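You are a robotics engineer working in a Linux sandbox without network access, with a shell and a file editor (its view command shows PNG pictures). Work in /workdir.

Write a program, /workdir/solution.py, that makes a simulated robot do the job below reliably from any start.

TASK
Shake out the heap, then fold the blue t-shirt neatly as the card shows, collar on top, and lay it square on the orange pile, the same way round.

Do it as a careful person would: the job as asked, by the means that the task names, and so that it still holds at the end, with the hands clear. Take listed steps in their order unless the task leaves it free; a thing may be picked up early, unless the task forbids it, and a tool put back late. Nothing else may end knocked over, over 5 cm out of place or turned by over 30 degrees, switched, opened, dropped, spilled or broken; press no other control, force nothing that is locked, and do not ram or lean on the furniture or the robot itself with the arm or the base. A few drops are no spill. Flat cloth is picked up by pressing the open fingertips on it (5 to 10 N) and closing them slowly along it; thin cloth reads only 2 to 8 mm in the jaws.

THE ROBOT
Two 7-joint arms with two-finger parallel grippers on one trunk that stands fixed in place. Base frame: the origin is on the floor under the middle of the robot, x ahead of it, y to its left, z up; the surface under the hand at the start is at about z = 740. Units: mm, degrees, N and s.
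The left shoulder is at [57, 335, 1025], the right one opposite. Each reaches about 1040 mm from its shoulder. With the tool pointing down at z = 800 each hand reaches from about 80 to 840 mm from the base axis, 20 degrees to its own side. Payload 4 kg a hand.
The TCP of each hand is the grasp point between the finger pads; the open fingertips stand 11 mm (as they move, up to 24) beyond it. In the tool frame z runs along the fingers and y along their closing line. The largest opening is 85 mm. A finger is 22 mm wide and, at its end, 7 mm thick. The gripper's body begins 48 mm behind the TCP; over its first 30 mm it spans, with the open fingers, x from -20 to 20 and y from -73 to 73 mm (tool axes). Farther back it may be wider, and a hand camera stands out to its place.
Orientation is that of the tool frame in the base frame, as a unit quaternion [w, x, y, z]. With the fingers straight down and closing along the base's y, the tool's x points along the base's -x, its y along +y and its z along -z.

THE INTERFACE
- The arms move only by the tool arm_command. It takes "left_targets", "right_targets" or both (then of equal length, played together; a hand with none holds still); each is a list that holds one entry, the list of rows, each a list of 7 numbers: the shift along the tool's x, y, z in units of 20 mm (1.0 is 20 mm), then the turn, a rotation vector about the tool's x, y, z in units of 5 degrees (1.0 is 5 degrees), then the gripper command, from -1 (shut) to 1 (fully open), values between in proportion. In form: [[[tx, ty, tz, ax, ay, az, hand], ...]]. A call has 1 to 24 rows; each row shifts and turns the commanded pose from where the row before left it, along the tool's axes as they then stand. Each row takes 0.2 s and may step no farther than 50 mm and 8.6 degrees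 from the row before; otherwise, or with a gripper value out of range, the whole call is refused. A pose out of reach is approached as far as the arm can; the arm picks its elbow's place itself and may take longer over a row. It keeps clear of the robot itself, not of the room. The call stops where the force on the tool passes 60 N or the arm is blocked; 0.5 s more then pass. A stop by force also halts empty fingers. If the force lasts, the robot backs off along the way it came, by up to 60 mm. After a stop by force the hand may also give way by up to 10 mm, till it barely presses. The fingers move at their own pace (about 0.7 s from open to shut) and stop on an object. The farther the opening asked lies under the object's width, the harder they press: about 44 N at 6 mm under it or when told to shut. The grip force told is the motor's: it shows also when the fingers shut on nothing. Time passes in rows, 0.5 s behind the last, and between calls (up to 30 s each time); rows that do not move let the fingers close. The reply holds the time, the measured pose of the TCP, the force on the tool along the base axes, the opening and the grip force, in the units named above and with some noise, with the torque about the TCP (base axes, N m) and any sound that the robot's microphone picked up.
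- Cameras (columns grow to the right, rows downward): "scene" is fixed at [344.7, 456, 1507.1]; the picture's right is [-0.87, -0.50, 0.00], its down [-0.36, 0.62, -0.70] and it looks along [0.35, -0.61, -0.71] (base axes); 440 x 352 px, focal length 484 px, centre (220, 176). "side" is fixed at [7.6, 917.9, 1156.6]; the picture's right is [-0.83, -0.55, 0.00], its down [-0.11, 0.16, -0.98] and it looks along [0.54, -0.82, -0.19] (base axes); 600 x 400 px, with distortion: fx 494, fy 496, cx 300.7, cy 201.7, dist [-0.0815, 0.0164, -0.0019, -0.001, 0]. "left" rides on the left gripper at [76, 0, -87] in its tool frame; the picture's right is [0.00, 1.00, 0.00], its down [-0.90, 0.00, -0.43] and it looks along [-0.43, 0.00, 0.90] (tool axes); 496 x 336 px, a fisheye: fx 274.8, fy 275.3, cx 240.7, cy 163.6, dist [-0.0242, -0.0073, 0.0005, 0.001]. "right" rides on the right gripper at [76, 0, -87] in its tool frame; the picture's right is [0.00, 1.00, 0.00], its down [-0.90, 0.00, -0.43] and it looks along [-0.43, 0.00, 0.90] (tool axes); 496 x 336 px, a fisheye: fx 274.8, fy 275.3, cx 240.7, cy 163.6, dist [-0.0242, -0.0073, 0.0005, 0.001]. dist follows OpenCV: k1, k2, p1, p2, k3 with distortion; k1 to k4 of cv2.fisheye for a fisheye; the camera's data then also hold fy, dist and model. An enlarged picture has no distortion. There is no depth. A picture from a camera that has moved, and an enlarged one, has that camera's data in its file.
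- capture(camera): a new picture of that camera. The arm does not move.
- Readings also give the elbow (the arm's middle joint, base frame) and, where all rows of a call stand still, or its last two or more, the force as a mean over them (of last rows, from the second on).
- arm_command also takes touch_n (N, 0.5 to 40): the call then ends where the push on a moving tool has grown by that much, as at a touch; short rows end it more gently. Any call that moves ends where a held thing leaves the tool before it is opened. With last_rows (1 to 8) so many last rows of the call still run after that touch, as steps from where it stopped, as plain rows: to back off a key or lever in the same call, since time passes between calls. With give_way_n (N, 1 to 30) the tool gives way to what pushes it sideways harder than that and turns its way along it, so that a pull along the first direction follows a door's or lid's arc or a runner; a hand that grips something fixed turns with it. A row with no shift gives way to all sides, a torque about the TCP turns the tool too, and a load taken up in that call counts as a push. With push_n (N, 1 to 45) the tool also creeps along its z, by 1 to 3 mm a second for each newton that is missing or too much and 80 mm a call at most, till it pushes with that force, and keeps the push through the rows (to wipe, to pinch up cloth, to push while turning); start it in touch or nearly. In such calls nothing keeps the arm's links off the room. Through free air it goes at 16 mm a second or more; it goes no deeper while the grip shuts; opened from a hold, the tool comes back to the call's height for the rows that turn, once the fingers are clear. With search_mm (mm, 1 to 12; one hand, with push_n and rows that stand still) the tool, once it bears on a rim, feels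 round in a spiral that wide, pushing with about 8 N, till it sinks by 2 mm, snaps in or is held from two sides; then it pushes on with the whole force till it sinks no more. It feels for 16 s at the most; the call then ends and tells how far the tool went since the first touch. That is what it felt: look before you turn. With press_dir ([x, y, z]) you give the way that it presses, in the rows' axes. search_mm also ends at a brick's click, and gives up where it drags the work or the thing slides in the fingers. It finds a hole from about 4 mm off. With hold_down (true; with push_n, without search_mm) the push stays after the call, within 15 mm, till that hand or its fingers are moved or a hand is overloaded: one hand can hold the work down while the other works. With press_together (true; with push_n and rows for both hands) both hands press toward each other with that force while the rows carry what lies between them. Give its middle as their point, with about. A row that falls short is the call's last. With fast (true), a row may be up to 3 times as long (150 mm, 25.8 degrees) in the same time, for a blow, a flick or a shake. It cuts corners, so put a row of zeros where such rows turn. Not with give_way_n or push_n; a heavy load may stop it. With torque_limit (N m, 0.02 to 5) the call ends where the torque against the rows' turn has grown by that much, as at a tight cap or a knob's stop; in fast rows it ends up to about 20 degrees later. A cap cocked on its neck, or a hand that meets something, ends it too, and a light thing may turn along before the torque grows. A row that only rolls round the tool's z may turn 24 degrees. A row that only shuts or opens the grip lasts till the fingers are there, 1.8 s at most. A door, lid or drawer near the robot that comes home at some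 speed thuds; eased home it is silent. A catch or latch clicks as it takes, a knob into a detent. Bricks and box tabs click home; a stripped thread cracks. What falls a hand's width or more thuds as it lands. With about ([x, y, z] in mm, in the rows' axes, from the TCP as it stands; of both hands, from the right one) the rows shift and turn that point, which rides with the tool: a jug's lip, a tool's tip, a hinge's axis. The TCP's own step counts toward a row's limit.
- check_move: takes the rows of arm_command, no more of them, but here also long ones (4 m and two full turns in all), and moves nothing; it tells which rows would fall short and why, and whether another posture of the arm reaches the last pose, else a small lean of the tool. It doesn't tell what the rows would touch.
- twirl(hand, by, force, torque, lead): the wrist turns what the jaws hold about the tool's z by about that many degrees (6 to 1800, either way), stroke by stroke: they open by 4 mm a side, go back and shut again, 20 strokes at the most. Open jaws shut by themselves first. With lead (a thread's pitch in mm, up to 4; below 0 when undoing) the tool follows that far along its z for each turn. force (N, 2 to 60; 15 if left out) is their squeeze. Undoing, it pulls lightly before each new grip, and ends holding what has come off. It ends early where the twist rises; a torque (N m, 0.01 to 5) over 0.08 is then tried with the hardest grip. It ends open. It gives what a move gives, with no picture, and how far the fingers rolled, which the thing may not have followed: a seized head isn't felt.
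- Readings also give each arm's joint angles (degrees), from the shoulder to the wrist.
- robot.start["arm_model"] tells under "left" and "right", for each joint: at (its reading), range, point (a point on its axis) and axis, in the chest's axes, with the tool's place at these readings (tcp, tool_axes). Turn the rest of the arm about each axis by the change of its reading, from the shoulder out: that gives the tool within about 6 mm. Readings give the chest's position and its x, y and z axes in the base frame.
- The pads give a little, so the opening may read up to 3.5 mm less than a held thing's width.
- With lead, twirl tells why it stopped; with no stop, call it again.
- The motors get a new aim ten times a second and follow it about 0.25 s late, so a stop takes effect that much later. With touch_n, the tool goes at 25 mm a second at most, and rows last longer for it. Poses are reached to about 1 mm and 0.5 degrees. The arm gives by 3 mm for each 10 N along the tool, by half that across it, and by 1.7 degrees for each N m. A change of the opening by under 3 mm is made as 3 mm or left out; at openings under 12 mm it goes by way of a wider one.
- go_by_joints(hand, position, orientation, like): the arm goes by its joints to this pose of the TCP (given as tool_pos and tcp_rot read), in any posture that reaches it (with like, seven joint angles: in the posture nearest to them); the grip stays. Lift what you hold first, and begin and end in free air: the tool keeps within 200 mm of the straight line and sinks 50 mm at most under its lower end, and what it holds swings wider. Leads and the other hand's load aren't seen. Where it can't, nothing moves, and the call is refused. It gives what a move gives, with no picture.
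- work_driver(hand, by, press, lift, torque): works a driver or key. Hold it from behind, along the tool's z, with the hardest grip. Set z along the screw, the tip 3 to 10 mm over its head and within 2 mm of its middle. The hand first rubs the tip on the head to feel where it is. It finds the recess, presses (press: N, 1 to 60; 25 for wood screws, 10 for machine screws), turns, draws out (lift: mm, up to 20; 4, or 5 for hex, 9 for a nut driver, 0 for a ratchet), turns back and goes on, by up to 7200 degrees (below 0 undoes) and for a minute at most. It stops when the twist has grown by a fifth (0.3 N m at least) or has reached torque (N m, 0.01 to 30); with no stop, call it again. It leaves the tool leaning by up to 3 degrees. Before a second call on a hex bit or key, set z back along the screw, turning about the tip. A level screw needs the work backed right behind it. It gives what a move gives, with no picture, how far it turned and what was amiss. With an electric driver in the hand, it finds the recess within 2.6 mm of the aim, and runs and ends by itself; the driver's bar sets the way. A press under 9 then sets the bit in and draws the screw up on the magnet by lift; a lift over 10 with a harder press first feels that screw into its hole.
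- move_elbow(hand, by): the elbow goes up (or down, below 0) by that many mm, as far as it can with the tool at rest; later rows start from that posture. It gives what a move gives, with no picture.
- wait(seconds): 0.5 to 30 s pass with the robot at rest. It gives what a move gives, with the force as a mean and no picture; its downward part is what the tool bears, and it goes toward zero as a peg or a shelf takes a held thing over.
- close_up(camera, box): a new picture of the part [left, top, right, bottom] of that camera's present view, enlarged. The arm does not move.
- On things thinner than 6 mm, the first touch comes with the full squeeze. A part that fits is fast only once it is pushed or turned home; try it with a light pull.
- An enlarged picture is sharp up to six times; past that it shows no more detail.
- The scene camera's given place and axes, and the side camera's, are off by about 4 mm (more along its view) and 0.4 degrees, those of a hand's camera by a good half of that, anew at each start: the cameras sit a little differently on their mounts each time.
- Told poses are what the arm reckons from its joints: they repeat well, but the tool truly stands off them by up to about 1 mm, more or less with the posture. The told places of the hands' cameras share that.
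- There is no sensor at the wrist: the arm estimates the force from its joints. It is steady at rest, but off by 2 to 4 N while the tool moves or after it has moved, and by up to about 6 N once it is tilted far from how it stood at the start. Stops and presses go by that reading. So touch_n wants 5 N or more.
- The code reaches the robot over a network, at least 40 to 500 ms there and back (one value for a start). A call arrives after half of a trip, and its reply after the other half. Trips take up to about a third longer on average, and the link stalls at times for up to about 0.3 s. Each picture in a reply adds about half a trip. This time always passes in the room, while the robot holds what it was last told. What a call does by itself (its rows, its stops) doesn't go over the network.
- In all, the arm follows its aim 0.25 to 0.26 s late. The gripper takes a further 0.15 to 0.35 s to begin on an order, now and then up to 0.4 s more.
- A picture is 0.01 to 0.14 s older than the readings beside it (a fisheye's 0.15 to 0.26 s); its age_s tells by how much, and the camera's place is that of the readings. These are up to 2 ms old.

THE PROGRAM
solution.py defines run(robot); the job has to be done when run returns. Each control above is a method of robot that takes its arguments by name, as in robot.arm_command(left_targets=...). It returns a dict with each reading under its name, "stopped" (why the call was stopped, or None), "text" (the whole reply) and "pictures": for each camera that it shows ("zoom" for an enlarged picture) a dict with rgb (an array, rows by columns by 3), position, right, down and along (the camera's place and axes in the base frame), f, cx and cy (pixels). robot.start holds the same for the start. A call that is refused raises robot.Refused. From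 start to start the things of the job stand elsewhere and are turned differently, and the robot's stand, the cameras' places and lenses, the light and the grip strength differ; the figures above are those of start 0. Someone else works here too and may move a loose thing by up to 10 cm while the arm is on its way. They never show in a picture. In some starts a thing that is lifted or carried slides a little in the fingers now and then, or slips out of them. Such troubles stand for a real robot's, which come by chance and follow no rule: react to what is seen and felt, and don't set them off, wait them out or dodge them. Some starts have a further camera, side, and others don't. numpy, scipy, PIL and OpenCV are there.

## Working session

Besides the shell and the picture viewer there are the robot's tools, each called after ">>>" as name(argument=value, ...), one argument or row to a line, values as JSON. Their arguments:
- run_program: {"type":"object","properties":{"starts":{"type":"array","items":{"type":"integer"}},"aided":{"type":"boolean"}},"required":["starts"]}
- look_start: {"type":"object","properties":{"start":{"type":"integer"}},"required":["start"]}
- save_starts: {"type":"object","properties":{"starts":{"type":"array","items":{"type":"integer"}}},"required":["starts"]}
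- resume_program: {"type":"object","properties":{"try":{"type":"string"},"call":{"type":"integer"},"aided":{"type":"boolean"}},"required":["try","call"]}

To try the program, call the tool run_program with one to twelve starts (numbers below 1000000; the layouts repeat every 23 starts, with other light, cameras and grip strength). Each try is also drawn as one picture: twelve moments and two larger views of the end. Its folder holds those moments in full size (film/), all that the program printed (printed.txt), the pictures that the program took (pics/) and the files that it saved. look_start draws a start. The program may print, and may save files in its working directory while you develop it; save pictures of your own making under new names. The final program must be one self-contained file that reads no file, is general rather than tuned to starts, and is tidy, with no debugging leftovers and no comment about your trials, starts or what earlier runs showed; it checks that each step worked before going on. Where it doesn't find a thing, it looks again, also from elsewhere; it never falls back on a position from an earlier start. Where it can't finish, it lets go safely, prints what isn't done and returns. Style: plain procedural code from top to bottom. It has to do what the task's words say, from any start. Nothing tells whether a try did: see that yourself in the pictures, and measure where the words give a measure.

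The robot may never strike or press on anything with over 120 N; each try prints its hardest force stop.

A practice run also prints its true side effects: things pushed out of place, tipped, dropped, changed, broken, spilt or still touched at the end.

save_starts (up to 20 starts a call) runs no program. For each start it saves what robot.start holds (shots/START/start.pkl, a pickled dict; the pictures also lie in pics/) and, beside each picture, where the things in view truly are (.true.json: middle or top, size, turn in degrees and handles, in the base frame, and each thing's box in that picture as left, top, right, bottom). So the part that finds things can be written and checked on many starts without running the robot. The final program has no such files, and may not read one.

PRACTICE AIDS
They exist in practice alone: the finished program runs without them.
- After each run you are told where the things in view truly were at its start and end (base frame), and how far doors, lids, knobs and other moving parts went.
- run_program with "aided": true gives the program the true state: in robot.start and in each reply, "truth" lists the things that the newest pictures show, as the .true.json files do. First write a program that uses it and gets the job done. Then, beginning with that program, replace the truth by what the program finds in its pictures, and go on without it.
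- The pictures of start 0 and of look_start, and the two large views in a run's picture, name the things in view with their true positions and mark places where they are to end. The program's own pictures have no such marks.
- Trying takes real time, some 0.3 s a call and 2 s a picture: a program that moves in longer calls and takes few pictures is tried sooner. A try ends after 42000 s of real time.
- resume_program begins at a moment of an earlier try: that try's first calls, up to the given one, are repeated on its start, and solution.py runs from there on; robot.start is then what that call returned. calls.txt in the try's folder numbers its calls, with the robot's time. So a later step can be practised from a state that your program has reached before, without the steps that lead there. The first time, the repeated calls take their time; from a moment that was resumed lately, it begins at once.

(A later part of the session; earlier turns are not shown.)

```bash
cd /workdir/dev; cat p/1_arm.py
```

```text
"""Shakes out the blue t-shirt, folds it as the card shows and lays it on the orange pile.

1. The hand cameras find the table's edges and the pile; the pile's height is felt.
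2. The shirt is shaken by one end after the other, opened out by its sleeves and laid flat, face down.
3. Both sides and sleeves are folded in, then the hem is brought up to the collar.
4. The packet is trailed onto the pile, which turns it face up, and is patted flat.
Each step is checked in new pictures; a shirt that does not lie as it should is shaken out again.

Lengths are in mm and angles in degrees, in the robot's base frame. A pose is the place of the
fingertips, the tool's rotation and the opening. An azimuth is counted from +x toward +y.
"""
import time  #D
import cv2
import numpy as np
from scipy.spatial.transform import Rotation

HANDS = ('left', 'right')
OTHER = {'left': 'right', 'right': 'left'}
SIDE = {'left': 1.0, 'right': -1.0}
SHOULDER = {h: np.array([60.0, 335.0 * SIDE[h], 1025.0]) for h in HANDS}
UPPER_ARM, FOREARM, HAND = 421.0, 314.0, 333.5
TIP = 24.0                                # the shut fingertips stand this far beyond the TCP
HULL = np.array([[x, side * y, z] for x, y, z in ((122, 25, -95), (122, 25, -135), (25, 75, -75), (-25, 75, -75))
                 for side in (-1, 1)])    # the outermost points of a hand and its camera, from the fingertips
POSTURE = [10, 15, -20, 55, 10, 100, -20]  # elbow up, hand camera on the far side
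TABLE = 740.0
SHIRT_WIDTH, SHIRT_LENGTH = 315.0, 438.0   # the body, lying flat
TIME_LIMIT = 1800.0                        # s after which nothing new is begun
VIEW_X, VIEW_Y, CELL = (120.0, 920.0), (-900.0, 640.0), 2.0  # the top view of the table

S = {}  # the robot, its latest readings and what has been measured of the room
T0 = time.time(); CAP = 16000  #D
class TimeUp(Exception): pass  #D
def log(tag, *hs):  #D
    with open('log.txt', 'a') as f:  #D
        print(f"[{S['robot']._n} {S['t']:.0f}s {time.time()-T0:.0f}r] {tag}", *[f"{h[0]}:{np.round(tip(h)).astype(int).tolist()} F{S[h+'_wrist_force'][2]:.0f} w{S[h+'_grip_width']} j{np.round(S[h+'_joint angles']).astype(int).tolist()}".replace(', ', ',') for h in hs], file=f)  #D
def logtruth():  #D
    for t in S.get('truth') or []:  #D
        if 'blue' in t['name']: log(f"truth {np.array(t['own_corners'] + [t['neck']]).astype(int).tolist()} {t['lies_open']} top{t['top_z']} {np.array(t['corners']).astype(int).tolist() if t['centre'][2] > 785 else ''}".replace(', ', ','))  #D
def save(name, marks=()):  #D
    img = np.ascontiguousarray(S['img']).copy()  #D
    for m in marks: cv2.circle(img, tuple(int(v) for v in to_cell(np.asarray(m)[:2])), 4, (255, 0, 0), 1)  #D
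    cv2.imwrite(f"v{S['seen']:03d}_{name}.png", img[..., ::-1]); cv2.imwrite(f"m{S['seen']:03d}.png", S['mask'].astype(np.uint8) * 255)  #D


# ---------------------------------------------------------------- geometry

def unit(v):
    return np.asarray(v, float) / max(np.linalg.norm(v), 1e-9)


def azimuth(v):
    return float(np.degrees(np.arctan2(v[1], v[0])))


def heading(az):
    return np.array([np.cos(np.radians(az)), np.sin(np.radians(az))])


def left_of(v):
    return np.array([-v[1], v[0]])


def lattice(origin, az, along, across):
    return origin + along[:, None, None] * heading(az) + across[:, None] * left_of(heading(az))


def wrap(angle, span=360.0):
    return (angle + span / 2) % span - span / 2


def above(xy, height):
    return np.array([xy[0], xy[1], TABLE + height])


def swing(R, toward, angle):
    """Swings the fingers up toward a level direction."""
    return Rotation.from_rotvec(np.radians(angle) * unit([toward[1], -toward[0], 0])).as_matrix() @ R


def tool(az, lean=0.0):
    """Fingers down with the camera toward an azimuth, then swung up toward the camera's side."""
    d = heading(az)
    return swing(np.array([[d[0], d[1], 0], [d[1], -d[0], 0], [0, 0, -1.0]]), d, lean)


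def camera_side(R):
    return azimuth(R[:2, 1]) + 90


def between(R, Q, share):
    return R @ Rotation.from_rotvec(share * Rotation.from_matrix(R.T @ Q).as_rotvec()).as_matrix()


def outward(h, p):
    return unit(np.asarray(p)[:2] - SHOULDER[h][:2])


def crowding(p, R):
    """How far the hand would reach into the railing beside the table or into the card."""
    x, y, height = (p + HULL @ R.T - [0, 0, TABLE]).T
    return max(np.minimum(S['right'] - 15 - y, 175 - height).max(),
               np.minimum(x - S['far'] - 0.35 * height, 290 - height).max())


def strain(h, p, R):
    """How far a pose is from those that have room and that the arm takes with its elbow up and wrist bent down."""
    w = p - HAND * R[:, 2] - SHOULDER[h]
    span, level = np.linalg.norm(w), np.hypot(w[0], w[1])
    at_wrist = np.arccos(np.clip((FOREARM ** 2 + span ** 2 - UPPER_ARM ** 2) / (2 * FOREARM * span), -1, 1))
    forearm = np.arctan2(w[2], level) - at_wrist
    bend = wrap(np.degrees(forearm - np.arctan2(R[2, 2], R[:2, 2] @ w[:2] / level)))
    return max(span - 708, 275 - span, 165 - level, 3 * (14 - bend), 3 * (bend - 111), crowding(p, R), 0)


def reach(h, p, R, opening=None, lean=0):
    """The pose at p, leaning away from the shoulder by as near to the given angle as the arm allows."""
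    leans = sorted(range(-40, 76), key=lambda a: abs(a - lean))
    return p, min((swing(R, outward(h, p), a) for a in leans), key=lambda Q: strain(h, p, Q)), opening


def lean_under(h, p, other):
    """The lean with which a hand at p keeps its wrist clear of the other arm, whose hand is at other."""
    if other is None:
        return 0
    base = SHOULDER[OTHER[h]][:2]
    arm = np.asarray(other)[:2] - base
    along = (np.asarray(p)[:2] - base) @ unit(arm)
    aside = (np.asarray(p)[:2] - base) @ left_of(unit(arm)) * SIDE[h]
    return int(np.clip((260 - aside) / 8, 0, 30)) if along < np.linalg.norm(arm) - 100 else 0


def pinch_rotation(h, p, closing, camera=None, lean=0):
    """The rotation nearest to closing along a direction that reaches p with both fingertips level."""
    p, out = above(p, 0), outward(h, p)
    camera = azimuth(out) if camera is None else camera
    best = None
    for yaw in sorted(range(-90, 90, 10), key=abs):
        az = camera + wrap(azimuth(closing) + 90 + yaw - camera, 180)
        for angle in range(-40, 41, 2):
            R = tool(az, angle)
            lack = max(np.sin(np.radians(lean - 3)) - R[:2, 2] @ out, 0) if lean > 8 else 0
            cost = 10 * strain(h, p, R) + 600 * lack + abs(yaw) + 1.5 * abs(angle)
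            if best is None or cost < best[0]:
                best = cost, R
    return best[1]


# ---------------------------------------------------------------- moving

def note(reply):
    S.update({k: v for k, v in reply.items() if k.startswith(HANDS) or k == 't'})
    S.update({k: v for k, v in reply.items() if k == 'truth'})  #D
    return reply


def rotation(h):
    w, x, y, z = S[h + '_tcp_rot']
    return Rotation.from_quat([x, y, z, w]).as_matrix()


def tip(h):
    return np.array(S[h + '_tool_pos']) + TIP * rotation(h)[:, 2]


def holds(h):
    return 0.7 < S[h + '_grip_width'] < 30 and S['opening'][h] == 0


def move(legs, step=45.0, turn=8.0, pressing=False, **options):
    """Takes each hand through its list of (place, rotation, opening); None keeps what was before.

    Tells whether the hands got there. With pressing, they are meant to end against something.
    """
    now = {h: S['aim'].get(h) or (tip(h), rotation(h)) for h in legs}
    rows = {h: [] for h in legs}
    for goals in zip(*legs.values()):
        ends = {h: (now[h][0] if p is None else np.asarray(p, float), now[h][1] if R is None else R, w)
                for h, (p, R, w) in zip(legs, goals)}
        count = 1
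        for h, (p, R, _) in ends.items():
            angle = np.degrees(Rotation.from_matrix(now[h][1].T @ R).magnitude())
            shift = np.linalg.norm(p - now[h][0]) + TIP * np.radians(angle)
            count = max(count, int(np.ceil(shift / step)), int(np.ceil(angle / turn)))
        for h, (p, R, w) in ends.items():
            S['opening'][h] = S['opening'][h] if w is None else w
            p0, R0 = q, Q = now[h]
            for share in np.arange(1, count + 1) / count:
                q1, Q1 = p0 + share * (p - p0), between(R0, R, share)
                shift = Q.T @ (q1 - TIP * Q1[:, 2] - q + TIP * Q[:, 2])
                spin = np.degrees(Rotation.from_matrix(Q.T @ Q1).as_rotvec())
                rows[h].append([*(shift / 20).tolist(), *(spin / 5).tolist(), float(S['opening'][h] / 42.5 - 1)])
                q, Q = q1, Q1
            now[h] = p, R
    S['aim'] = {}
    for end in range(len(rows[next(iter(legs))]), 0, -24)[::-1]:
        targets = {h + '_targets': [rows[h][max(end - 24, 0):end]] for h in legs}
        reply = note(S['robot'].arm_command(**targets, **options))
        if reply['stopped'] or 'out of reach' in reply['text']:
            log('STOP ' + (reply['stopped'] or '')[:150] + ' '.join(l[:200] for l in reply['text'].split('\n') if 'out of reach' in l), *legs)  #D
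            S['knocks'] += 'touch_n' not in options and any(w in (reply['stopped'] or '') for w in ('force', 'block'))
            for h in legs:
                width = min(S[h + '_grip_width'], 85)
                S['opening'][h] = 0 if width < 12 else width
            return False
    if pressing:
        S['aim'] = now
    return True


def look_pose(h):
    return np.array([450, 190 * SIDE[h] + max(S['middle'] / 2, -130), 1267]), tool(0, 13), 85


def rest_pose(h):
    return np.array([400, 570 * SIDE[h], 1150]), tool(20 * SIDE[h], 15), 85


def go_home(h):
    """Goes by the joints to the look pose, in the usual posture."""
    ahead = np.array([600, 380 * SIDE[h], 1080]), tool(0, 30), 85
    for way in ([look_pose(h)], [ahead, look_pose(h)], [rest_pose(h), look_pose(h)]):
        try:
            for p, R, _ in way:
                x, y, z, w = Rotation.from_matrix(R).as_quat().tolist()
                note(S['robot'].go_by_joints(hand=h, position=(p - TIP * R[:, 2]).tolist(),
                                             orientation=[w, x, y, z], like=POSTURE))
            log('home', h)  #D
            return
        except S['robot'].Refused:
            log('home refused', h)  #D
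            continue


def go_look(hands=HANDS):
    """Takes empty hands up to where their cameras overlook the table."""
    legs = {}
    for h in hands:
        p, goal = tip(h), look_pose(h)
        if p[2] < 1000:
            halfway = np.array([490, (p[1] + goal[0][1]) / 2, 1020])
            legs[h] = [(p + [0, 0, 30], None, None), (halfway, tool(0, 5), None), goal]
        else:
            legs[h] = [(None, None, None), (None, None, None), goal]
    if any(np.linalg.norm(tip(h) - look_pose(h)[0]) > 10 or S[h + '_grip_width'] < 80 for h in hands):
        move(legs, step=49, turn=8.5)
    for h in hands:
        j = S[h + '_joint angles']
        twisted = j[1] < -8 or j[5] < 0 or max(abs(j[2]), abs(j[4]), abs(j[6])) > 100
        if twisted or np.linalg.norm(tip(h) - look_pose(h)[0]) > 20:
            go_home(h)


def pinch(grips, also=None):
    """Presses the fingertips on the cloth and shuts them along it. Tells whether each hand holds cloth.

    grips: hand -> (place where the fingers are to meet, rotation, opening, offset of the open jaws'
    middle from that place). With an offset of half the opening one finger stays where it was set down.
    """
    legs = {}
    for h, (p, R, opening, offset) in grips.items():
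        corner = 5 * abs(R[2, 0]) + 6 * (1 + R[2, 2])
        p, start = np.array([*p[:2], p[2] - 2 + corner]), np.array([*offset, 0])
        now = tip(h)
        halfway = np.array([*(p[:2] + now[:2]) / 2, min(now[2], 1010)])
        legs[h] = [(halfway, between(rotation(h), R, 0.5), opening), (p + start + [0, 0, 75], R, None)]
        legs[h] += [(p + start + [0, 0, z], None, None) for z in (12, 0, 0)]
        for k, (shut, left) in enumerate(((0.7, 1), (0.4, 0.7), (0, 0.4), (0, 0), (0, 0)), 1):
            legs[h].append((p + left * start + [0, 0, 0.2 * k], None, shut * opening))
    for h, pose in (also or {}).items():
        legs[h] = [pose] * 10
    there = move(legs, step=49, turn=8.5, pressing=True)
    if not there and all(np.linalg.norm(tip(h) - legs[h][-1][0]) < 25 for h in grips):
        legs = {h: [(legs[h][-1][0] + [0, 0, z], None, 0) for z in (-1, 0, -1, 0, 0.5)] for h in grips}
        there = move(legs, pressing=True)
    log('pinch', *grips)  #D
    return there and all(holds(h) for h in grips)


def let_go(hands, opening=30, stroke=(0, 0)):
    """Opens the fingers where they are, strokes the edge that they held down flat, and draws them back."""
    S['dropped'] = [tip(h)[:2] for h in hands]
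    legs = {h: [(tip(h) + [0, 0, 0.2 * k], None, opening) for k in range(1, 5)] for h in hands}
    for h in hands:
        end = tip(h) + [*stroke, 1]
        legs[h] += [(end, None, None), (end - 42 * rotation(h)[:, 2], None, None)]
    S['aim'] = {}
    move(legs, step=22)


def put_down():
    """After a miss or a slip: lowers whatever is still held onto the middle of the table and lets go."""
    held = [h for h in HANDS if holds(h)]
    log('put_down', *HANDS)  #D
    if held and max(tip(h)[2] for h in held) > TABLE + 30:
        for h in HANDS:
            if h not in held and tip(h)[2] < 1100:
                let_go([h])
                x, y, z = tip(h)
                aside = np.array([min(x, 620), SIDE[h] * np.clip(SIDE[h] * y + 100, 380, 570), max(z, 1020)])
                move({h: [(np.array([x, y, max(z, 830)]), None, None), reach(h, aside, tool(0)), rest_pose(h)]})
        legs = {}
        for h in held:
            goal = np.array([S['near'] + 230, S['middle'] + 110 * SIDE[h]])
            R = tool(camera_side(rotation(h)))
            legs[h] = [reach(h, above(goal, max(tip(h)[2] - TABLE, 80)), R), reach(h, above(goal, 35), R)]
        move(legs)
    low = [h for h in HANDS if S['opening'][h] == 0 or tip(h)[2] < TABLE + 100]
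    if low:
        let_go(low)
```

```bash
cd /workdir/dev; cat p/2_see.py
```

```text
# ---------------------------------------------------------------- seeing

def capture(camera):
    return note(S['robot'].capture(camera=camera))['pictures'][camera]


def project(picture, points):
    """The pixels of points in a hand camera's fisheye picture."""
    rel = np.asarray(points, float) - picture['position']
    x, y, z = rel @ picture['right'], rel @ picture['down'], rel @ picture['along']
    r = np.maximum(np.hypot(x, y), 1e-9)
    angle = np.arctan2(r, z)
    scale = angle * np.polyval([*picture['dist'][3::-1], 1], np.minimum(angle ** 2, 2.5)) / r
    return np.stack([picture['cx'] + picture['f'] * x * scale, picture['cy'] + picture['fy'] * y * scale], -1)


def to_xy(cell):
    cell = np.asarray(cell, float)
    return np.stack([VIEW_X[1] - cell[..., 1] * CELL, VIEW_Y[1] - cell[..., 0] * CELL], -1)


def to_cell(xy):
    xy = np.asarray(xy, float)
    return np.stack([(VIEW_Y[1] - xy[..., 1]) / CELL, (VIEW_X[1] - xy[..., 0]) / CELL], -1)


def sample(image, xy):
    cell = np.rint(to_cell(xy)).astype(int)
    return image[np.clip(cell[..., 1], 0, image.shape[0] - 1), np.clip(cell[..., 0], 0, image.shape[1] - 1)]


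def top_view(h, z):
    """A hand camera's picture redrawn as seen from above at height z, and which cells of it are seen."""
    picture = capture(h)
    x, y = np.meshgrid(np.arange(VIEW_X[1], VIEW_X[0], -CELL), np.arange(VIEW_Y[1], VIEW_Y[0], -CELL), indexing='ij')
    pixel = project(picture, np.stack([x, y, np.full_like(x, z)], -1)).astype(np.float32)
    rgb = np.ascontiguousarray(picture['rgb'])
    image = cv2.remap(rgb, pixel[..., 0], pixel[..., 1], cv2.INTER_LINEAR)
    seen = ((pixel > 1) & (pixel < np.array(rgb.shape[1::-1]) - 2)).all(-1).astype(np.uint8)
    eye = np.asarray(picture['position'], float)
    for side in (-1, 1):
        finger = [[a, side * b, c] for a in (-13, 13) for b, c in ((40, -10), (54, -10), (36, -60), (76, -60))]
        ray = tip(h) + np.array(finger) @ rotation(h).T - eye
        shadow = eye + ray * ((z - eye[2]) / ray[:, 2:])
        cv2.fillConvexPoly(seen, cv2.convexHull(to_cell(shadow[:, :2]).astype(np.int32)), 0)
    return image, seen > 0


def morph(mask, operation, radius):
    size = 2 * int(round(radius / CELL)) + 1
    disc = cv2.getStructuringElement(cv2.MORPH_ELLIPSE, (size, size))
    return cv2.morphologyEx(mask.astype(np.uint8), operation, disc) > 0


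def largest(mask):
    """The largest patch of a mask, with its holes filled."""
    contours = cv2.findContours(mask.astype(np.uint8), cv2.RETR_EXTERNAL, cv2.CHAIN_APPROX_NONE)[0]
    patch = np.zeros(mask.shape, np.uint8)
    if contours:
        cv2.drawContours(patch, [max(contours, key=cv2.contourArea)], -1, 1, -1)
    return patch > 0


def outline(mask):
    contours = cv2.findContours(mask.astype(np.uint8), cv2.RETR_EXTERNAL, cv2.CHAIN_APPROX_NONE)[0]
    return to_xy(max(contours, key=len)[:, 0])


def points(mask):
    return to_xy(np.argwhere(mask)[:, ::-1])


def area(mask):
    return float(mask.sum()) * CELL ** 2


def distance_to(mask):
    return CELL * np.minimum(cv2.distanceTransform((~mask).astype(np.uint8), cv2.DIST_L2, 5), 1000)


def tints(image, blur=0.7):
    """Blue and green against red, counted from the table's own tint."""
    level = np.log(cv2.GaussianBlur(image.astype(np.float32), (0, 0), blur) + 6)
    blue, green = level[..., 2] - level[..., 0], level[..., 1] - level[..., 0]
    first, last = to_cell([[700, 550], [280, -400]]).astype(int)
    part = np.s_[first[1]:last[1], first[0]:last[0]]
    table = (image[part].min(2) > 50) & (blue[part] > -0.35) & (blue[part] < 0.48)
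    if not table.any():
        return blue, green
    return blue - np.median(blue[part][table]), green - np.median(green[part][table])


def shirt_in(image):
    """The masks of the blue shirt and of the yellow print on its front."""
    blue, green = tints(image)
    cloth = (blue > 0.25) & (image[..., 2] > 25) & S['room']
    core = largest(morph(cloth, cv2.MORPH_OPEN, 3))
    yellow = (blue < -0.45) & (green > -0.2) & (image[..., 0] > 90) & (distance_to(core) < 50)
    yellow = morph(yellow, cv2.MORPH_OPEN, 3)
    patches = cv2.connectedComponents(morph(core | yellow, cv2.MORPH_CLOSE, 4).astype(np.uint8))[1]
    shirt = largest(np.isin(patches, np.unique(patches[core])) & (patches > 0))
    return shirt, yellow & shirt


def pile_in(image):
    blue, green = tints(image)
    return largest(morph((blue < -0.6) & (green < -0.27) & S['room'], cv2.MORPH_OPEN, 6))


def table_in(image):
    """The table top, along with the clothes on it."""
    blue, green = tints(image, 1.4)
    light = image.mean(2)
    mask = (green > -0.05) & (green < 0.2) & (np.abs(blue) < 0.17) & (light > 45)
    usual = np.median(light[mask]) if mask.any() else 0
    mask &= ((light > 0.55 * usual) | (green > 0.02)) & (light < min(1.35 * usual, 248))
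    clothes = morph(shirt_in(image)[0] | pile_in(image), cv2.MORPH_DILATE, 12)
    return morph(mask | clothes, cv2.MORPH_OPEN, 8)


def table_end(table, seen, start, az, width):
    """How far the table goes on from a point, along an azimuth, in a band of that width."""
    steps = np.arange(0.0, 700, CELL)
    cells = lattice(start, az, steps, np.arange(-width / 2, width / 2, 4))
    off_table = (sample(seen & ~table, cells).sum(1) + 1) / (sample(seen, cells).sum(1) + 1)
    return steps[np.argmax(np.append(off_table[:-1] > 0.6, True))]


def look(height=3.0, hands=HANDS):
    """The shirt's mask, where the cameras agree on it, or None where it is not found even on a second look."""
    go_look(hands)
    for again in (False, True):
        if again:
            move({h: [(look_pose(h)[0] + [30, 90 * SIDE[h], -40], tool(0, 22), 85)] for h in hands})
        views = [top_view(h, TABLE + height) for h in hands]
        found = [shirt_in(image) for image, _ in views]
        depth = sum(seen * (np.minimum(distance_to(~shirt), 6) - distance_to(shirt))
                    for (shirt, _), (_, seen) in zip(found, views))
        mask = largest(morph(depth > 0.1, cv2.MORPH_OPEN, 2))
        S['print'] = max(area(yellow & mask) for _, yellow in found)
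        pile = pile_in(views[0][0])
        if area(pile) > 33000 and np.linalg.norm(points(pile).mean(0) - S['pile_place']) > 45:
            log('PILE MOVED')  #D
            note_pile(pile)
        S['seen'] = S['robot']._n; S['mask'] = mask; k = int(to_cell([0, S['middle']])[0]); S['img'] = np.concatenate([views[0][0][:, :k], views[-1][0][:, k:]], 1); logtruth()  #D
        if time.time() - T0 > CAP: save('last'); raise TimeUp  #D
        if area(mask) > 8000:
            return mask
    S['misses'] += 1
    return None


def box_of(mask, az):
    """Middle, azimuth, length and width of a squarish patch whose length runs near an azimuth."""
    cloud = points(mask)
    for _ in range(3):
        along, across = cloud @ heading(az), cloud @ left_of(heading(az))
        ends = np.percentile(along, [0.2, 99.8])
        stations = np.linspace(ends[0] + 30, ends[1] - 30, 12)
        bands = [across[np.abs(along - s) < 4] for s in stations]
        edges = np.array([[band.min(), band.max()] if band.size else [0, 0] for band in bands])
        slope, offset = np.polyfit(stations - ends.mean(), edges.mean(1), 1)
        middle = ends.mean() * heading(az) + offset * left_of(heading(az))
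        az += np.degrees(np.arctan(slope))
    return dict(middle=middle, az=az, length=np.ptp(ends) + CELL, width=np.median(np.ptp(edges, axis=1)))


def profile(mask, origin, az, stations):
    """Where a patch begins and ends across an azimuth (left is positive), at stations along it."""
    across = np.arange(-900, 900.1, 1.0)
    inside = sample(mask, lattice(origin, az, np.asarray(stations, float), across))
    return np.where(inside, across, 999).min(1), np.where(inside, across, -999).max(1)


def find_hem(mask, toward):
    """The hem, as a straight edge between two square corners that faces near an azimuth; or None."""
    half = SHIRT_WIDTH / 2
    off_edge = np.minimum(distance_to(mask) + distance_to(~mask), 30)
    edge = np.array([[0, u] for u in np.linspace(-half + 15, half - 15, 13)]
                    + [[-s, side * half] for s in range(20, 141, 20) for side in (-1, 1)])
    inner = np.array([[-s, u] for s in (35, 130) for u in (-110, 0, 110)])
    best = (np.inf, None, None)
    places = outline(mask)[::2]
    for az in toward + np.arange(-40, 41, 2.0):
        axes = np.array([heading(az), left_of(heading(az))])
        misfit = sample(off_edge, places[:, None] + edge @ axes).mean(1)
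        misfit += 30 * (1 - sample(mask, places[:, None] + inner @ axes).mean(1))
        if misfit.min() < best[0]:
            best = misfit.min(), places[misfit.argmin()], az
    misfit, hem, az = best
    log(f'hem misfit {misfit:.1f} az {az}')  #D
    if misfit > 9:
        return None
    return dict(hem=hem, az=az, misfit=misfit)


def find_collar(mask, hem, az, width):
    """Fits the outline of collar and shoulders. Returns how far left its middle lies, and whether it lies open."""
    across = np.arange(-width / 2, width / 2 + 1, 4.0)
    shape = np.where(np.abs(across) < 44, 17 * ((across / 44) ** 2 - 1), 0.45 * (44 - np.abs(across)))
    fits = []
    for offset in range(-30, 31, 2):
        rest = profile(mask, hem, az + 90, across + offset)[1] - shape
        line = np.polyfit(across, rest, 1)
        fits.append(((rest - np.polyval(line, across)).std(), offset, line[0]))
    misfit, offset, slope = min(fits)
    log(f'collar {offset} misfit {misfit:.1f} slope {slope:.2f}')  #D
    return offset, misfit < 4.2 and abs(slope) < 0.2


def measure(mask, shirt):
    """Sets a found hem square to the shirt's sides and adds the measures of the shirt behind it."""
    hem, az = shirt['hem'], shirt['az']
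    stations = -np.arange(30.0, 231, 10)
    right, left = profile(mask, hem, az, stations)
    good = (np.abs(left - right - SHIRT_WIDTH) < 25) & (np.abs(left + right) < 40)
    if good.sum() > 8:
        slope, offset = np.polyfit(stations[good], (left + right)[good] / 2, 1)
        hem, az = hem + offset * left_of(heading(az)), az + np.degrees(np.arctan(slope))
    across = np.arange(-130.0, 131, 10)
    low, high = profile(mask, hem, az + 90, across)
    hem, low, high = hem - np.median(low) * heading(az), low - np.median(low), high - np.median(low)
    right, left = profile(mask, hem, az, -np.arange(20.0, 241, 10))
    sleeves = profile(mask, hem, az, -np.arange(270.0, 371, 5))
    shirt.update(hem=hem, az=wrap(az), length=high[np.abs(across) <= 80].max(), hem_waves=np.abs(low).max(),
                 side_waves=max(np.abs(left - SHIRT_WIDTH / 2).max(), np.abs(right + SHIRT_WIDTH / 2).max()),
                 shoulders=(high[-3], high[2]), sleeves=(sleeves[1].max(), -sleeves[0].min()), face_up=S['print'] > 1200)
    log('measure ' + ' '.join(f'{k}={np.round(v, 0).tolist() if k != "face_up" else v}' for k, v in shirt.items()))  #D
    return shirt


def survey(shift):
    """Finds the table's edges, the card's foot and the pile, from aside by shift. Tells whether they were found."""
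    S.update(room=True, middle=2.0 * shift)
    go_look()
    views = [top_view(h, TABLE) for h in HANDS]
    move({h: [(look_pose(h)[0], tool(0, 28), 85)] for h in HANDS})
    views += [top_view(h, TABLE) for h in HANDS]
    tables = [table_in(image) for image, _ in views]
    S['near'] = 500 - min(table_end(tables[k], views[k][1], [500, 50], 180, 500) for k in (0, 1))
    S['right'] = -min(table_end(tables[k], views[k][1], [S['near'] + 230, 0], -90, 400) for k in (0, 1))
    if not (150 < S['near'] < 380 and -880 < S['right'] < -330):
        return False
    cells = to_xy(np.indices(tables[0].shape)[::-1].transpose(1, 2, 0))
    S['room'] = (cells[..., 0] > S['near'] - 60) & (cells[..., 1] > S['right'] - 30)
    pile = pile_in(views[0][0])
    if area(pile) < 15000:
        return False
    note_pile(pile)
    free = largest(morph(tables[2] | tables[3], cv2.MORPH_CLOSE, 8))
    feet = [500 + table_end(free, views[3][1], [500, S['middle'] + y], 0, 60) for y in range(-200, 251, 50)]
    S['far'] = min(*feet, S['near'] + 600)
    log(f"survey near {S['near']} right {S['right']} far {S['far']} middle {S['middle']:.0f} fold_y {S['fold_y']:.0f}")  #D
    S['seen'] = 0; S['img'] = views[2][0]; S['mask'] = free; save('survey')  #D
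    return S['far'] > S['near'] + 420


def note_pile(mask):
    """Shares out the free part of the table, which ends at the pile."""
    cloud = points(mask)
    S['pile_gap'] = distance_to(mask)
    S['pile_place'] = cloud.mean(0)
    S['pile_edge'] = cloud[:, 1].min()
    S['middle'] = max((S['right'] + S['pile_edge']) / 2, min(S['pile_edge'] - 315, -270))
    S['fold_y'] = min(S['pile_edge'] - 300, 0)


def measure_pile():
    """Looks at the pile from above; its collar is at the narrow end. Returns its box, or None."""
    for shift in (0, 50):
        go_over_pile(shift)
        mask = pile_in(top_view('left', S['pile_top'] - 6)[0])
        if area(mask) < 25000:
            continue
        note_pile(mask)
        corners = cv2.boxPoints(cv2.minAreaRect(outline(mask).astype(np.float32)))
        pile = box_of(mask, azimuth(max(corners[1] - corners[0], corners[2] - corners[1], key=np.linalg.norm)))
        inset = pile['length'] / 2 - np.array([6, 9, 12])
        right, left = profile(mask, pile['middle'], pile['az'], np.concatenate([inset, -inset]))
        widths = np.maximum(left - right, 0)
        pile['az'] = wrap(pile['az'] + (180 if widths[:3].sum() > widths[3:].sum() else 0))
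        log(f"pile {pile['middle'].round()} az {pile['az']:.1f} {pile['length']:.0f} x {pile['width']:.0f} {widths}")  #D
        return pile
    return None


def go_over_pile(shift=0):
    x, y = S['pile_place']
    goal = np.array([max(x, 440) + 30 + shift, y, S['pile_top'] + 325]), tool(0, 8), 85
    legs = [goal]
    if tip('left')[2] < 950:
        legs = [(tip('left') + [0, 0, 30], None, None), (goal[0] - [0, 0, 130], tool(0), None), goal]
    move({'left': legs})


def feel_pile():
    """The height of the pile's top, by touch."""
    x, y = S['pile_place']
    move({'left': [(np.array([x + 20, y, 1000]), tool(0), 30), reach('left', above((x, y), 110), tool(0))]})
    move({'left': [(above((x, y), 0), None, None)]}, step=10, touch_n=7)
    log('felt', 'left')  #D
    return tip('left')[2] + 0.6 * max(S['left_wrist_force'][2], 0)
```

```bash
cd /workdir/dev; sed -n 1,320p p/3_job.py
```

```text
# ---------------------------------------------------------------- spreading the shirt

def may_go_on():
    return S['t'] < TIME_LIMIT and S['knocks'] < 3 and S['misses'] < 8


def on_surface(xy, layers=2):
    """The point at which fingers meet the cloth, on the table or on the pile."""
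    z = S['pile_top'] if sample(S['pile_gap'], xy) < 12 else TABLE
    return np.array([xy[0], xy[1], z + 0.35 * (layers - 2)])


def can_pinch(h, xy):
    return ((xy[..., 0] > S['near'] + 12) & (xy[..., 0] < S['far'] + 5) & (xy[..., 1] > S['right'] + 12)
            & (np.linalg.norm(xy - SHOULDER[h][:2], axis=-1) < 915))


def tip_grip(h, mask, p, other=None, turn=0.0):
    """A grip across a pointed end of the cloth."""
    cloud = points(mask)
    out = unit(p - cloud[np.linalg.norm(cloud - p, axis=1) < 50].mean(0))
    p = p - (15 + 5 * min(S['misses'], 3)) * out
    R = pinch_rotation(h, p, left_of(out), azimuth(outward(h, p)) - turn / 2, lean_under(h, p, other))
    return on_surface(p), R, 40, np.zeros(2)


def edge_grip(mask, p, R, out, layers=2):
    """A grip with one finger on the cloth at p and the other set down beyond the edge."""
    steps = np.arange(0.0, 41)
    way = unit(R[:2, 1]) * np.sign(R[:2, 1] @ out)
    inside = sample(mask, p + steps[:, None] * way)
    opening = float(np.clip(steps[inside].max(initial=0) + 14, 30, 50))
    return on_surface(p, layers), R, opening, way * opening / 2


def try_pinch(grips, also=None):
    S['lost'] = False
    if pinch(grips, also):
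        S['misses'] = 0
        return True
    S['misses'] += 1
    put_down()
    return False


def carry(legs, **options):
    """Moves the hands that hold the cloth. Where one loses it or is stopped, puts it down."""
    if all(holds(h) for h in legs) and move(legs, **options) and all(holds(h) for h in legs):
        return True
    S['lost'] = True
    put_down()
    return False


def hang_and_drag(h, grip):
    """Pinches the shirt with one hand, shakes it as it hangs and draws it out across the table."""
    save('tail', [grip[0]])  #D
    if not try_pinch({h: grip}, {OTHER[h]: rest_pose(OTHER[h])}):
        return False
    if h == 'right':
        end = np.array([S['near'] + 190, S['right'] + 60])
        start = np.array([600, end[1] + 590])
    else:
        end = np.array([S['near'] + 130, S['pile_edge'] - 80])
        start = np.array([590, max(end[1] - 540, -350)])
    top, R = above(start, 570), tool(-45 * SIDE[h], 52)
    if not carry({h: [reach(h, tip(h) + [0, 0, 130], rotation(h)), (top, reach(h, top + [0, 0, 80], R)[1], None)]}):
        return False
    if not carry({h: [(top + [0, 0, z], None, None) for z in (70, 70, 0, 0) * 3]}, step=100, fast=True):
        return False
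    log('hang', h)  #D
    return carry({h: [reach(h, above(end, 22), tool(-45 * SIDE[h]))]}, step=49)


def farthest(h, mask, origin):
    edge = outline(mask)
    return edge[np.argmax(np.linalg.norm(edge - origin, axis=1) - 1000 * ~can_pinch(h, edge))]


def protrusion(mask, edge):
    return sample(distance_to(morph(mask, cv2.MORPH_OPEN, 30)), edge).clip(0, 100)


def first_grip(mask):
    """The hand and the grip with which to take up a shirt that lies anyhow."""
    cloud, edge = points(mask), outline(mask)
    if (sample(S['pile_gap'], cloud) < 20).mean() > 0.5:
        go_over_pile()
        on_pile = shirt_in(top_view('left', S['pile_top'] + 15)[0])[0] & (S['pile_gap'] == 0)
        if on_pile.any():
            cloud = points(on_pile)
            p = cloud[np.argmin(np.linalg.norm(cloud - cloud.mean(0) + [60 - 15 * min(S['misses'], 4), 0], axis=1))]
            return 'left', (on_surface(p, 6), pinch_rotation('left', p, [0, 1]), 60, np.zeros(2))
    h = 'right' if cloud[:, 1].mean() < S['pile_edge'] - 100 else 'left'
    score = protrusion(mask, edge) + 0.3 * np.linalg.norm(edge - cloud.mean(0), axis=1)
    score -= np.maximum(edge[:, 0] - S['far'] + 30, 0) + 100 * (sample(S['pile_gap'], edge) < 60)
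    score -= 1000 * ~can_pinch(h, edge)
    return h, tip_grip(h, mask, edge[score.argmax()])


def shake_out(corner=None):
    """Shakes the shirt out by one end after the other, or by a known corner, and lays it down by two opposite ends."""
    for count in range(2 if corner is None else 0):
        mask = look()
        if mask is None:
            return False
        if count:
            h, grip = 'right', tip_grip('right', mask, farthest('right', mask, S['dropped'][0]))
        else:
            h, grip = first_grip(mask)
        if not hang_and_drag(h, grip):
            return False
        let_go([h], 45)
    mask = look()
    if mask is None:
        return False
    corner = farthest('right', mask, S['dropped'][0]) if corner is None else corner
    if not hang_and_drag('right', tip_grip('right', mask, corner)):
        return False
    for _ in range(3):
        mask = look(hands=['left'])
        if mask is None:
            break
        grip = tip_grip('left', mask, farthest('left', mask, tip('right')[:2]))
        save('diag', [grip[0]])  #D
        if pinch({'left': grip}):
            S['misses'] = 0
            return stretch_and_lay(np.array([S['near'] + 115, S['middle']]), 515)
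        S['misses'] += 1
        let_go(['left'])
    put_down()
    return False


def held_pair():
    """The middle and the span of the two hands' grips, and the line between them as an azimuth."""
    left, right = tip('left')[:2], tip('right')[:2]
    return (left + right) / 2, np.linalg.norm(left - right), azimuth(left - right)


def pair_legs(stations):
    """Legs for both hands from stations of (middle, height, azimuth from right to left hand, span)."""
    line = held_pair()[2]
    legs = {h: [] for h in HANDS}
    for middle, height, az, span in stations:
        place = {h: above(middle + SIDE[h] * span / 2 * heading(az), height) for h in HANDS}
        for h in HANDS:
            R = tool(camera_side(rotation(h)) + az - line)
            legs[h].append(reach(h, place[h], R, lean=lean_under(h, place[h], place[OTHER[h]])))
    return legs


def descent(start, end, height, az, span):
    """Stations on which hanging cloth trails out smoothly behind the hands."""
    shares = ((0.3, 0.8), (0.65, 0.48), (0.93, 0.11), (1, 0))
    return [(start + (end - start) * ahead, 10 + (height - 10) * up, az, span) for ahead, up in shares]


def stretch_and_lay(end, widest):
    """Lifts the cloth with both hands, draws it taut between them and lays it down toward the robot."""
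    middle, span, line = held_pair()
    start = np.array([min(735, S['far'] - 10), end[1]])
    span = max(min(span - 15, widest - 40), 230)
    if not carry(pair_legs([(middle, 130, line, span), (start, 410, 90, span)])):
        return False
    move({h: [(above(start + [0, widest / 2 * SIDE[h]], 410), None, None)] for h in HANDS}, step=20, touch_n=5)
    log('stretched', *HANDS)  #D
    span = held_pair()[1] - 24
    if not carry(pair_legs([(start, 370, 90, span)] + descent(start, end, 370, 90, span))):
        return False
    log('laid', *HANDS)  #D
    let_go(HANDS)
    return True


def peaks(mask, ends):
    """With the shirt doubled between two ends: these ends, the outline and how much each point of it stands out."""
    edge = outline(mask)
    edge = edge[can_pinch('left', edge) | can_pinch('right', edge)]
    along, pointed = unit(ends[0] - ends[1]), protrusion(mask, edge)
    beyond = ends[0] + 25 * along, ends[1] - 25 * along
    ends = [edge[np.argmin(np.linalg.norm(edge - p, axis=1) - pointed)] for p in beyond]
    apart = np.min([np.linalg.norm(edge - end, axis=1) for end in ends], 0) > 110
    return ends, edge, np.abs((edge - ends[0]) @ left_of(along)) + 1.5 * pointed - 1000 * ~apart


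def sleeve_tips(mask, ends):
    """With the shirt doubled along its diagonal: the end farther from the tip that stands out, and that tip."""
    ends, edge, score = peaks(mask, ends)
    end = max(ends, key=lambda p: np.linalg.norm(p - edge[score.argmax()]))
    return end, edge[np.argmax(score + 0.1 * np.linalg.norm(edge - end, axis=1))]


def new_corner(mask, ends, second):
    """The highest or the second peak of the doubled shirt, to begin again from."""
    _, edge, score = peaks(mask, ends)
    if second:
        score -= 1000 * (np.linalg.norm(edge - edge[score.argmax()], axis=1) < 160)
    return edge[score.argmax()]


def hang_by_sleeves(mask, ends):
    right, left = sorted(sleeve_tips(mask, ends), key=lambda p: p[1])
    turn = wrap(90 - azimuth(left - right))
    grips = {'left': tip_grip('left', mask, left, right, turn), 'right': tip_grip('right', mask, right, left, turn)}
    save('pair', [g[0] for g in grips.values()])  #D
    return np.linalg.norm(left - right) > 200 and try_pinch(grips) and stretch_and_lay(hem_place() - [320, 0], 470)


def corner_of(mask, near, out):
    edge = outline(mask)
    gap = np.linalg.norm(edge - near, axis=1)
    edge = edge[gap < max(45, gap.min() + 10)]
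    return edge[np.argmax(edge @ out)]


def hem_place():
    """Where the middle of the hem lies for folding, with the collar toward the robot."""
    return np.array([min(S['far'] - 42, max(S['near'] + 45, 285) + SHIRT_LENGTH), S['fold_y']])


def open_flap(mask, shirt, attempt):
    """Raises the hem until the shoulders, which lie folded back on the body, fall open, and lays it down again."""
    back, side = heading(shirt['az']), left_of(heading(shirt['az']))
    inset = 20 + 4 * min(S['misses'], 3)
    outs = {h: back + SIDE[h] * side for h in HANDS}
    corners = {h: corner_of(mask, shirt['hem'] + SIDE[h] * side * SHIRT_WIDTH / 2, outs[h]) for h in HANDS}
    places = {h: corners[h] - inset * outs[h] for h in HANDS}
    grips = {h: edge_grip(mask, places[h], pinch_rotation(h, places[h], side), outs[h]) for h in HANDS}
    save('flap', [g[0] for g in grips.values()])  #D
    if not all(can_pinch(h, places[h]) for h in HANDS) or not try_pinch(grips):
        return False
    middle, span, line = held_pair()
    span = min(span + 6, SHIRT_WIDTH - 22)
    # The hem stays so low that the sleeves hardly leave the table, and leans the body over the fold instead.
    hinge, height, lying = shirt['hem'] - shirt['length'] * back, 243, 17 - 12 * attempt
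    raised = max(shirt['length'], 298) - 20 - lying
    beyond = min(np.sqrt(raised ** 2 - height ** 2) - lying, hinge[0] - 190)
    log(f'beyond {beyond:.0f} extra {lying:.0f}')  #D
    stations = [(middle + ahead * (hinge - middle), up * height, line, span) for ahead, up in ((0.15, 0.3), (0.55, 0.66))]
    stations += [(hinge - s * back, height, 90, span) for s in (beyond - 30, beyond, beyond, beyond, -20)]
    if not carry(pair_legs(stations + descent(stations[-1][0], hem_place() - [inset + 8, 0], height, 90, span))):
        return False
    log('laid', *HANDS)  #D
    let_go(HANDS)
    return True


def lies_ready(mask, shirt):
    """Whether the shirt lies flat and face down. As time runs on, sleeves that are tucked in a little will do."""
    return (not shirt['face_up'] and abs(shirt['az']) < 15 and abs(shirt['length'] - SHIRT_LENGTH) < 36
            and shirt['hem_waves'] < 22 and shirt['side_waves'] < 50
            and find_collar(mask, shirt['hem'], shirt['az'], 200)[1]
            and min(shirt['sleeves']) > (225 if S['t'] < 700 else 195))


def open_out(in_vain):
    """Opens the doubled shirt by its sleeves until its hem shows.

    Returns its mask and measures; where no hem shows, None twice and a corner to begin again from, if there is one.
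    """
    ends = S['dropped']
    lifts = 2 if np.linalg.norm(ends[0] - ends[1]) > 445 else 0  # a shorter fold is not the diagonal
    for _ in range(5):
        mask = look()
        if mask is None:
            break
        shirt = find_hem(mask, 0)
        if shirt:
            return mask, measure(mask, shirt), None
        if not lifts:
            save('apex', [new_corner(mask, ends, in_vain % 2)])  #D
            return None, None, new_corner(mask, ends, in_vain % 2)
        if hang_by_sleeves(mask, ends):
            ends, lifts = S['dropped'], lifts - 1
        elif S['lost']:
            break
    return None, None, None


def spread():
    """Brings the shirt to lie flat and face down, its collar toward the robot. Returns its mask and measures."""
    corner, in_vain = None, 0  # rounds in a row after which no hem showed
    while may_go_on():
        mask, shirt, corner = open_out(in_vain) if shake_out(None if in_vain % 4 == 3 else corner) else (None, None, None)
        in_vain = 0 if shirt else in_vain + 1
        for attempt in range(3):
            if shirt is None or shirt['length'] > SHIRT_LENGTH - 75:
                break
            open_flap(mask, shirt, max(attempt - S['misses'], 0))
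            mask = look()
            shirt = None if mask is None else find_hem(mask, 0)
            shirt = shirt and measure(mask, shirt)
            save('opened')  #D
        if shirt and lies_ready(mask, shirt):
            return mask, shirt
        if shirt:
            # Which corner of the hem the right hand starts from decides which face comes to lie on top.
            out = (1 if shirt['face_up'] else -1) * left_of(heading(shirt['az']))
            corner = corner_of(mask, shirt['hem'] + out * SHIRT_WIDTH / 2, out + heading(shirt['az']))
    return None, None


# ---------------------------------------------------------------- folding

def turn_over(targets, out, height, rise, tilt=0, stroke=0):
    """Carries the pinched points on an arc to their targets and lets go."""
    legs = {}
    for h, target in targets.items():
        start, R = tip(h)[:2], rotation(h)
        upright, lean = tool(camera_side(R)), lean_under(h, target, targets.get(OTHER[h]))
        end = swing(upright, outward(h, target), lean) if lean > 10 else swing(upright, out, tilt)
        legs[h] = []
        for share in np.linspace(0.1, 1, 10):
            place = start + (target - start) * (1 - np.cos(np.pi * share)) / 2
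            z = height * share + rise * np.linalg.norm(target - start) / 2 * np.sin(np.pi * share)
            legs[h].append(reach(h, above(place, z), between(R, end, share) if tilt else R))
    if not carry(legs):
        return False
    log('turned', *HANDS)  #D
```

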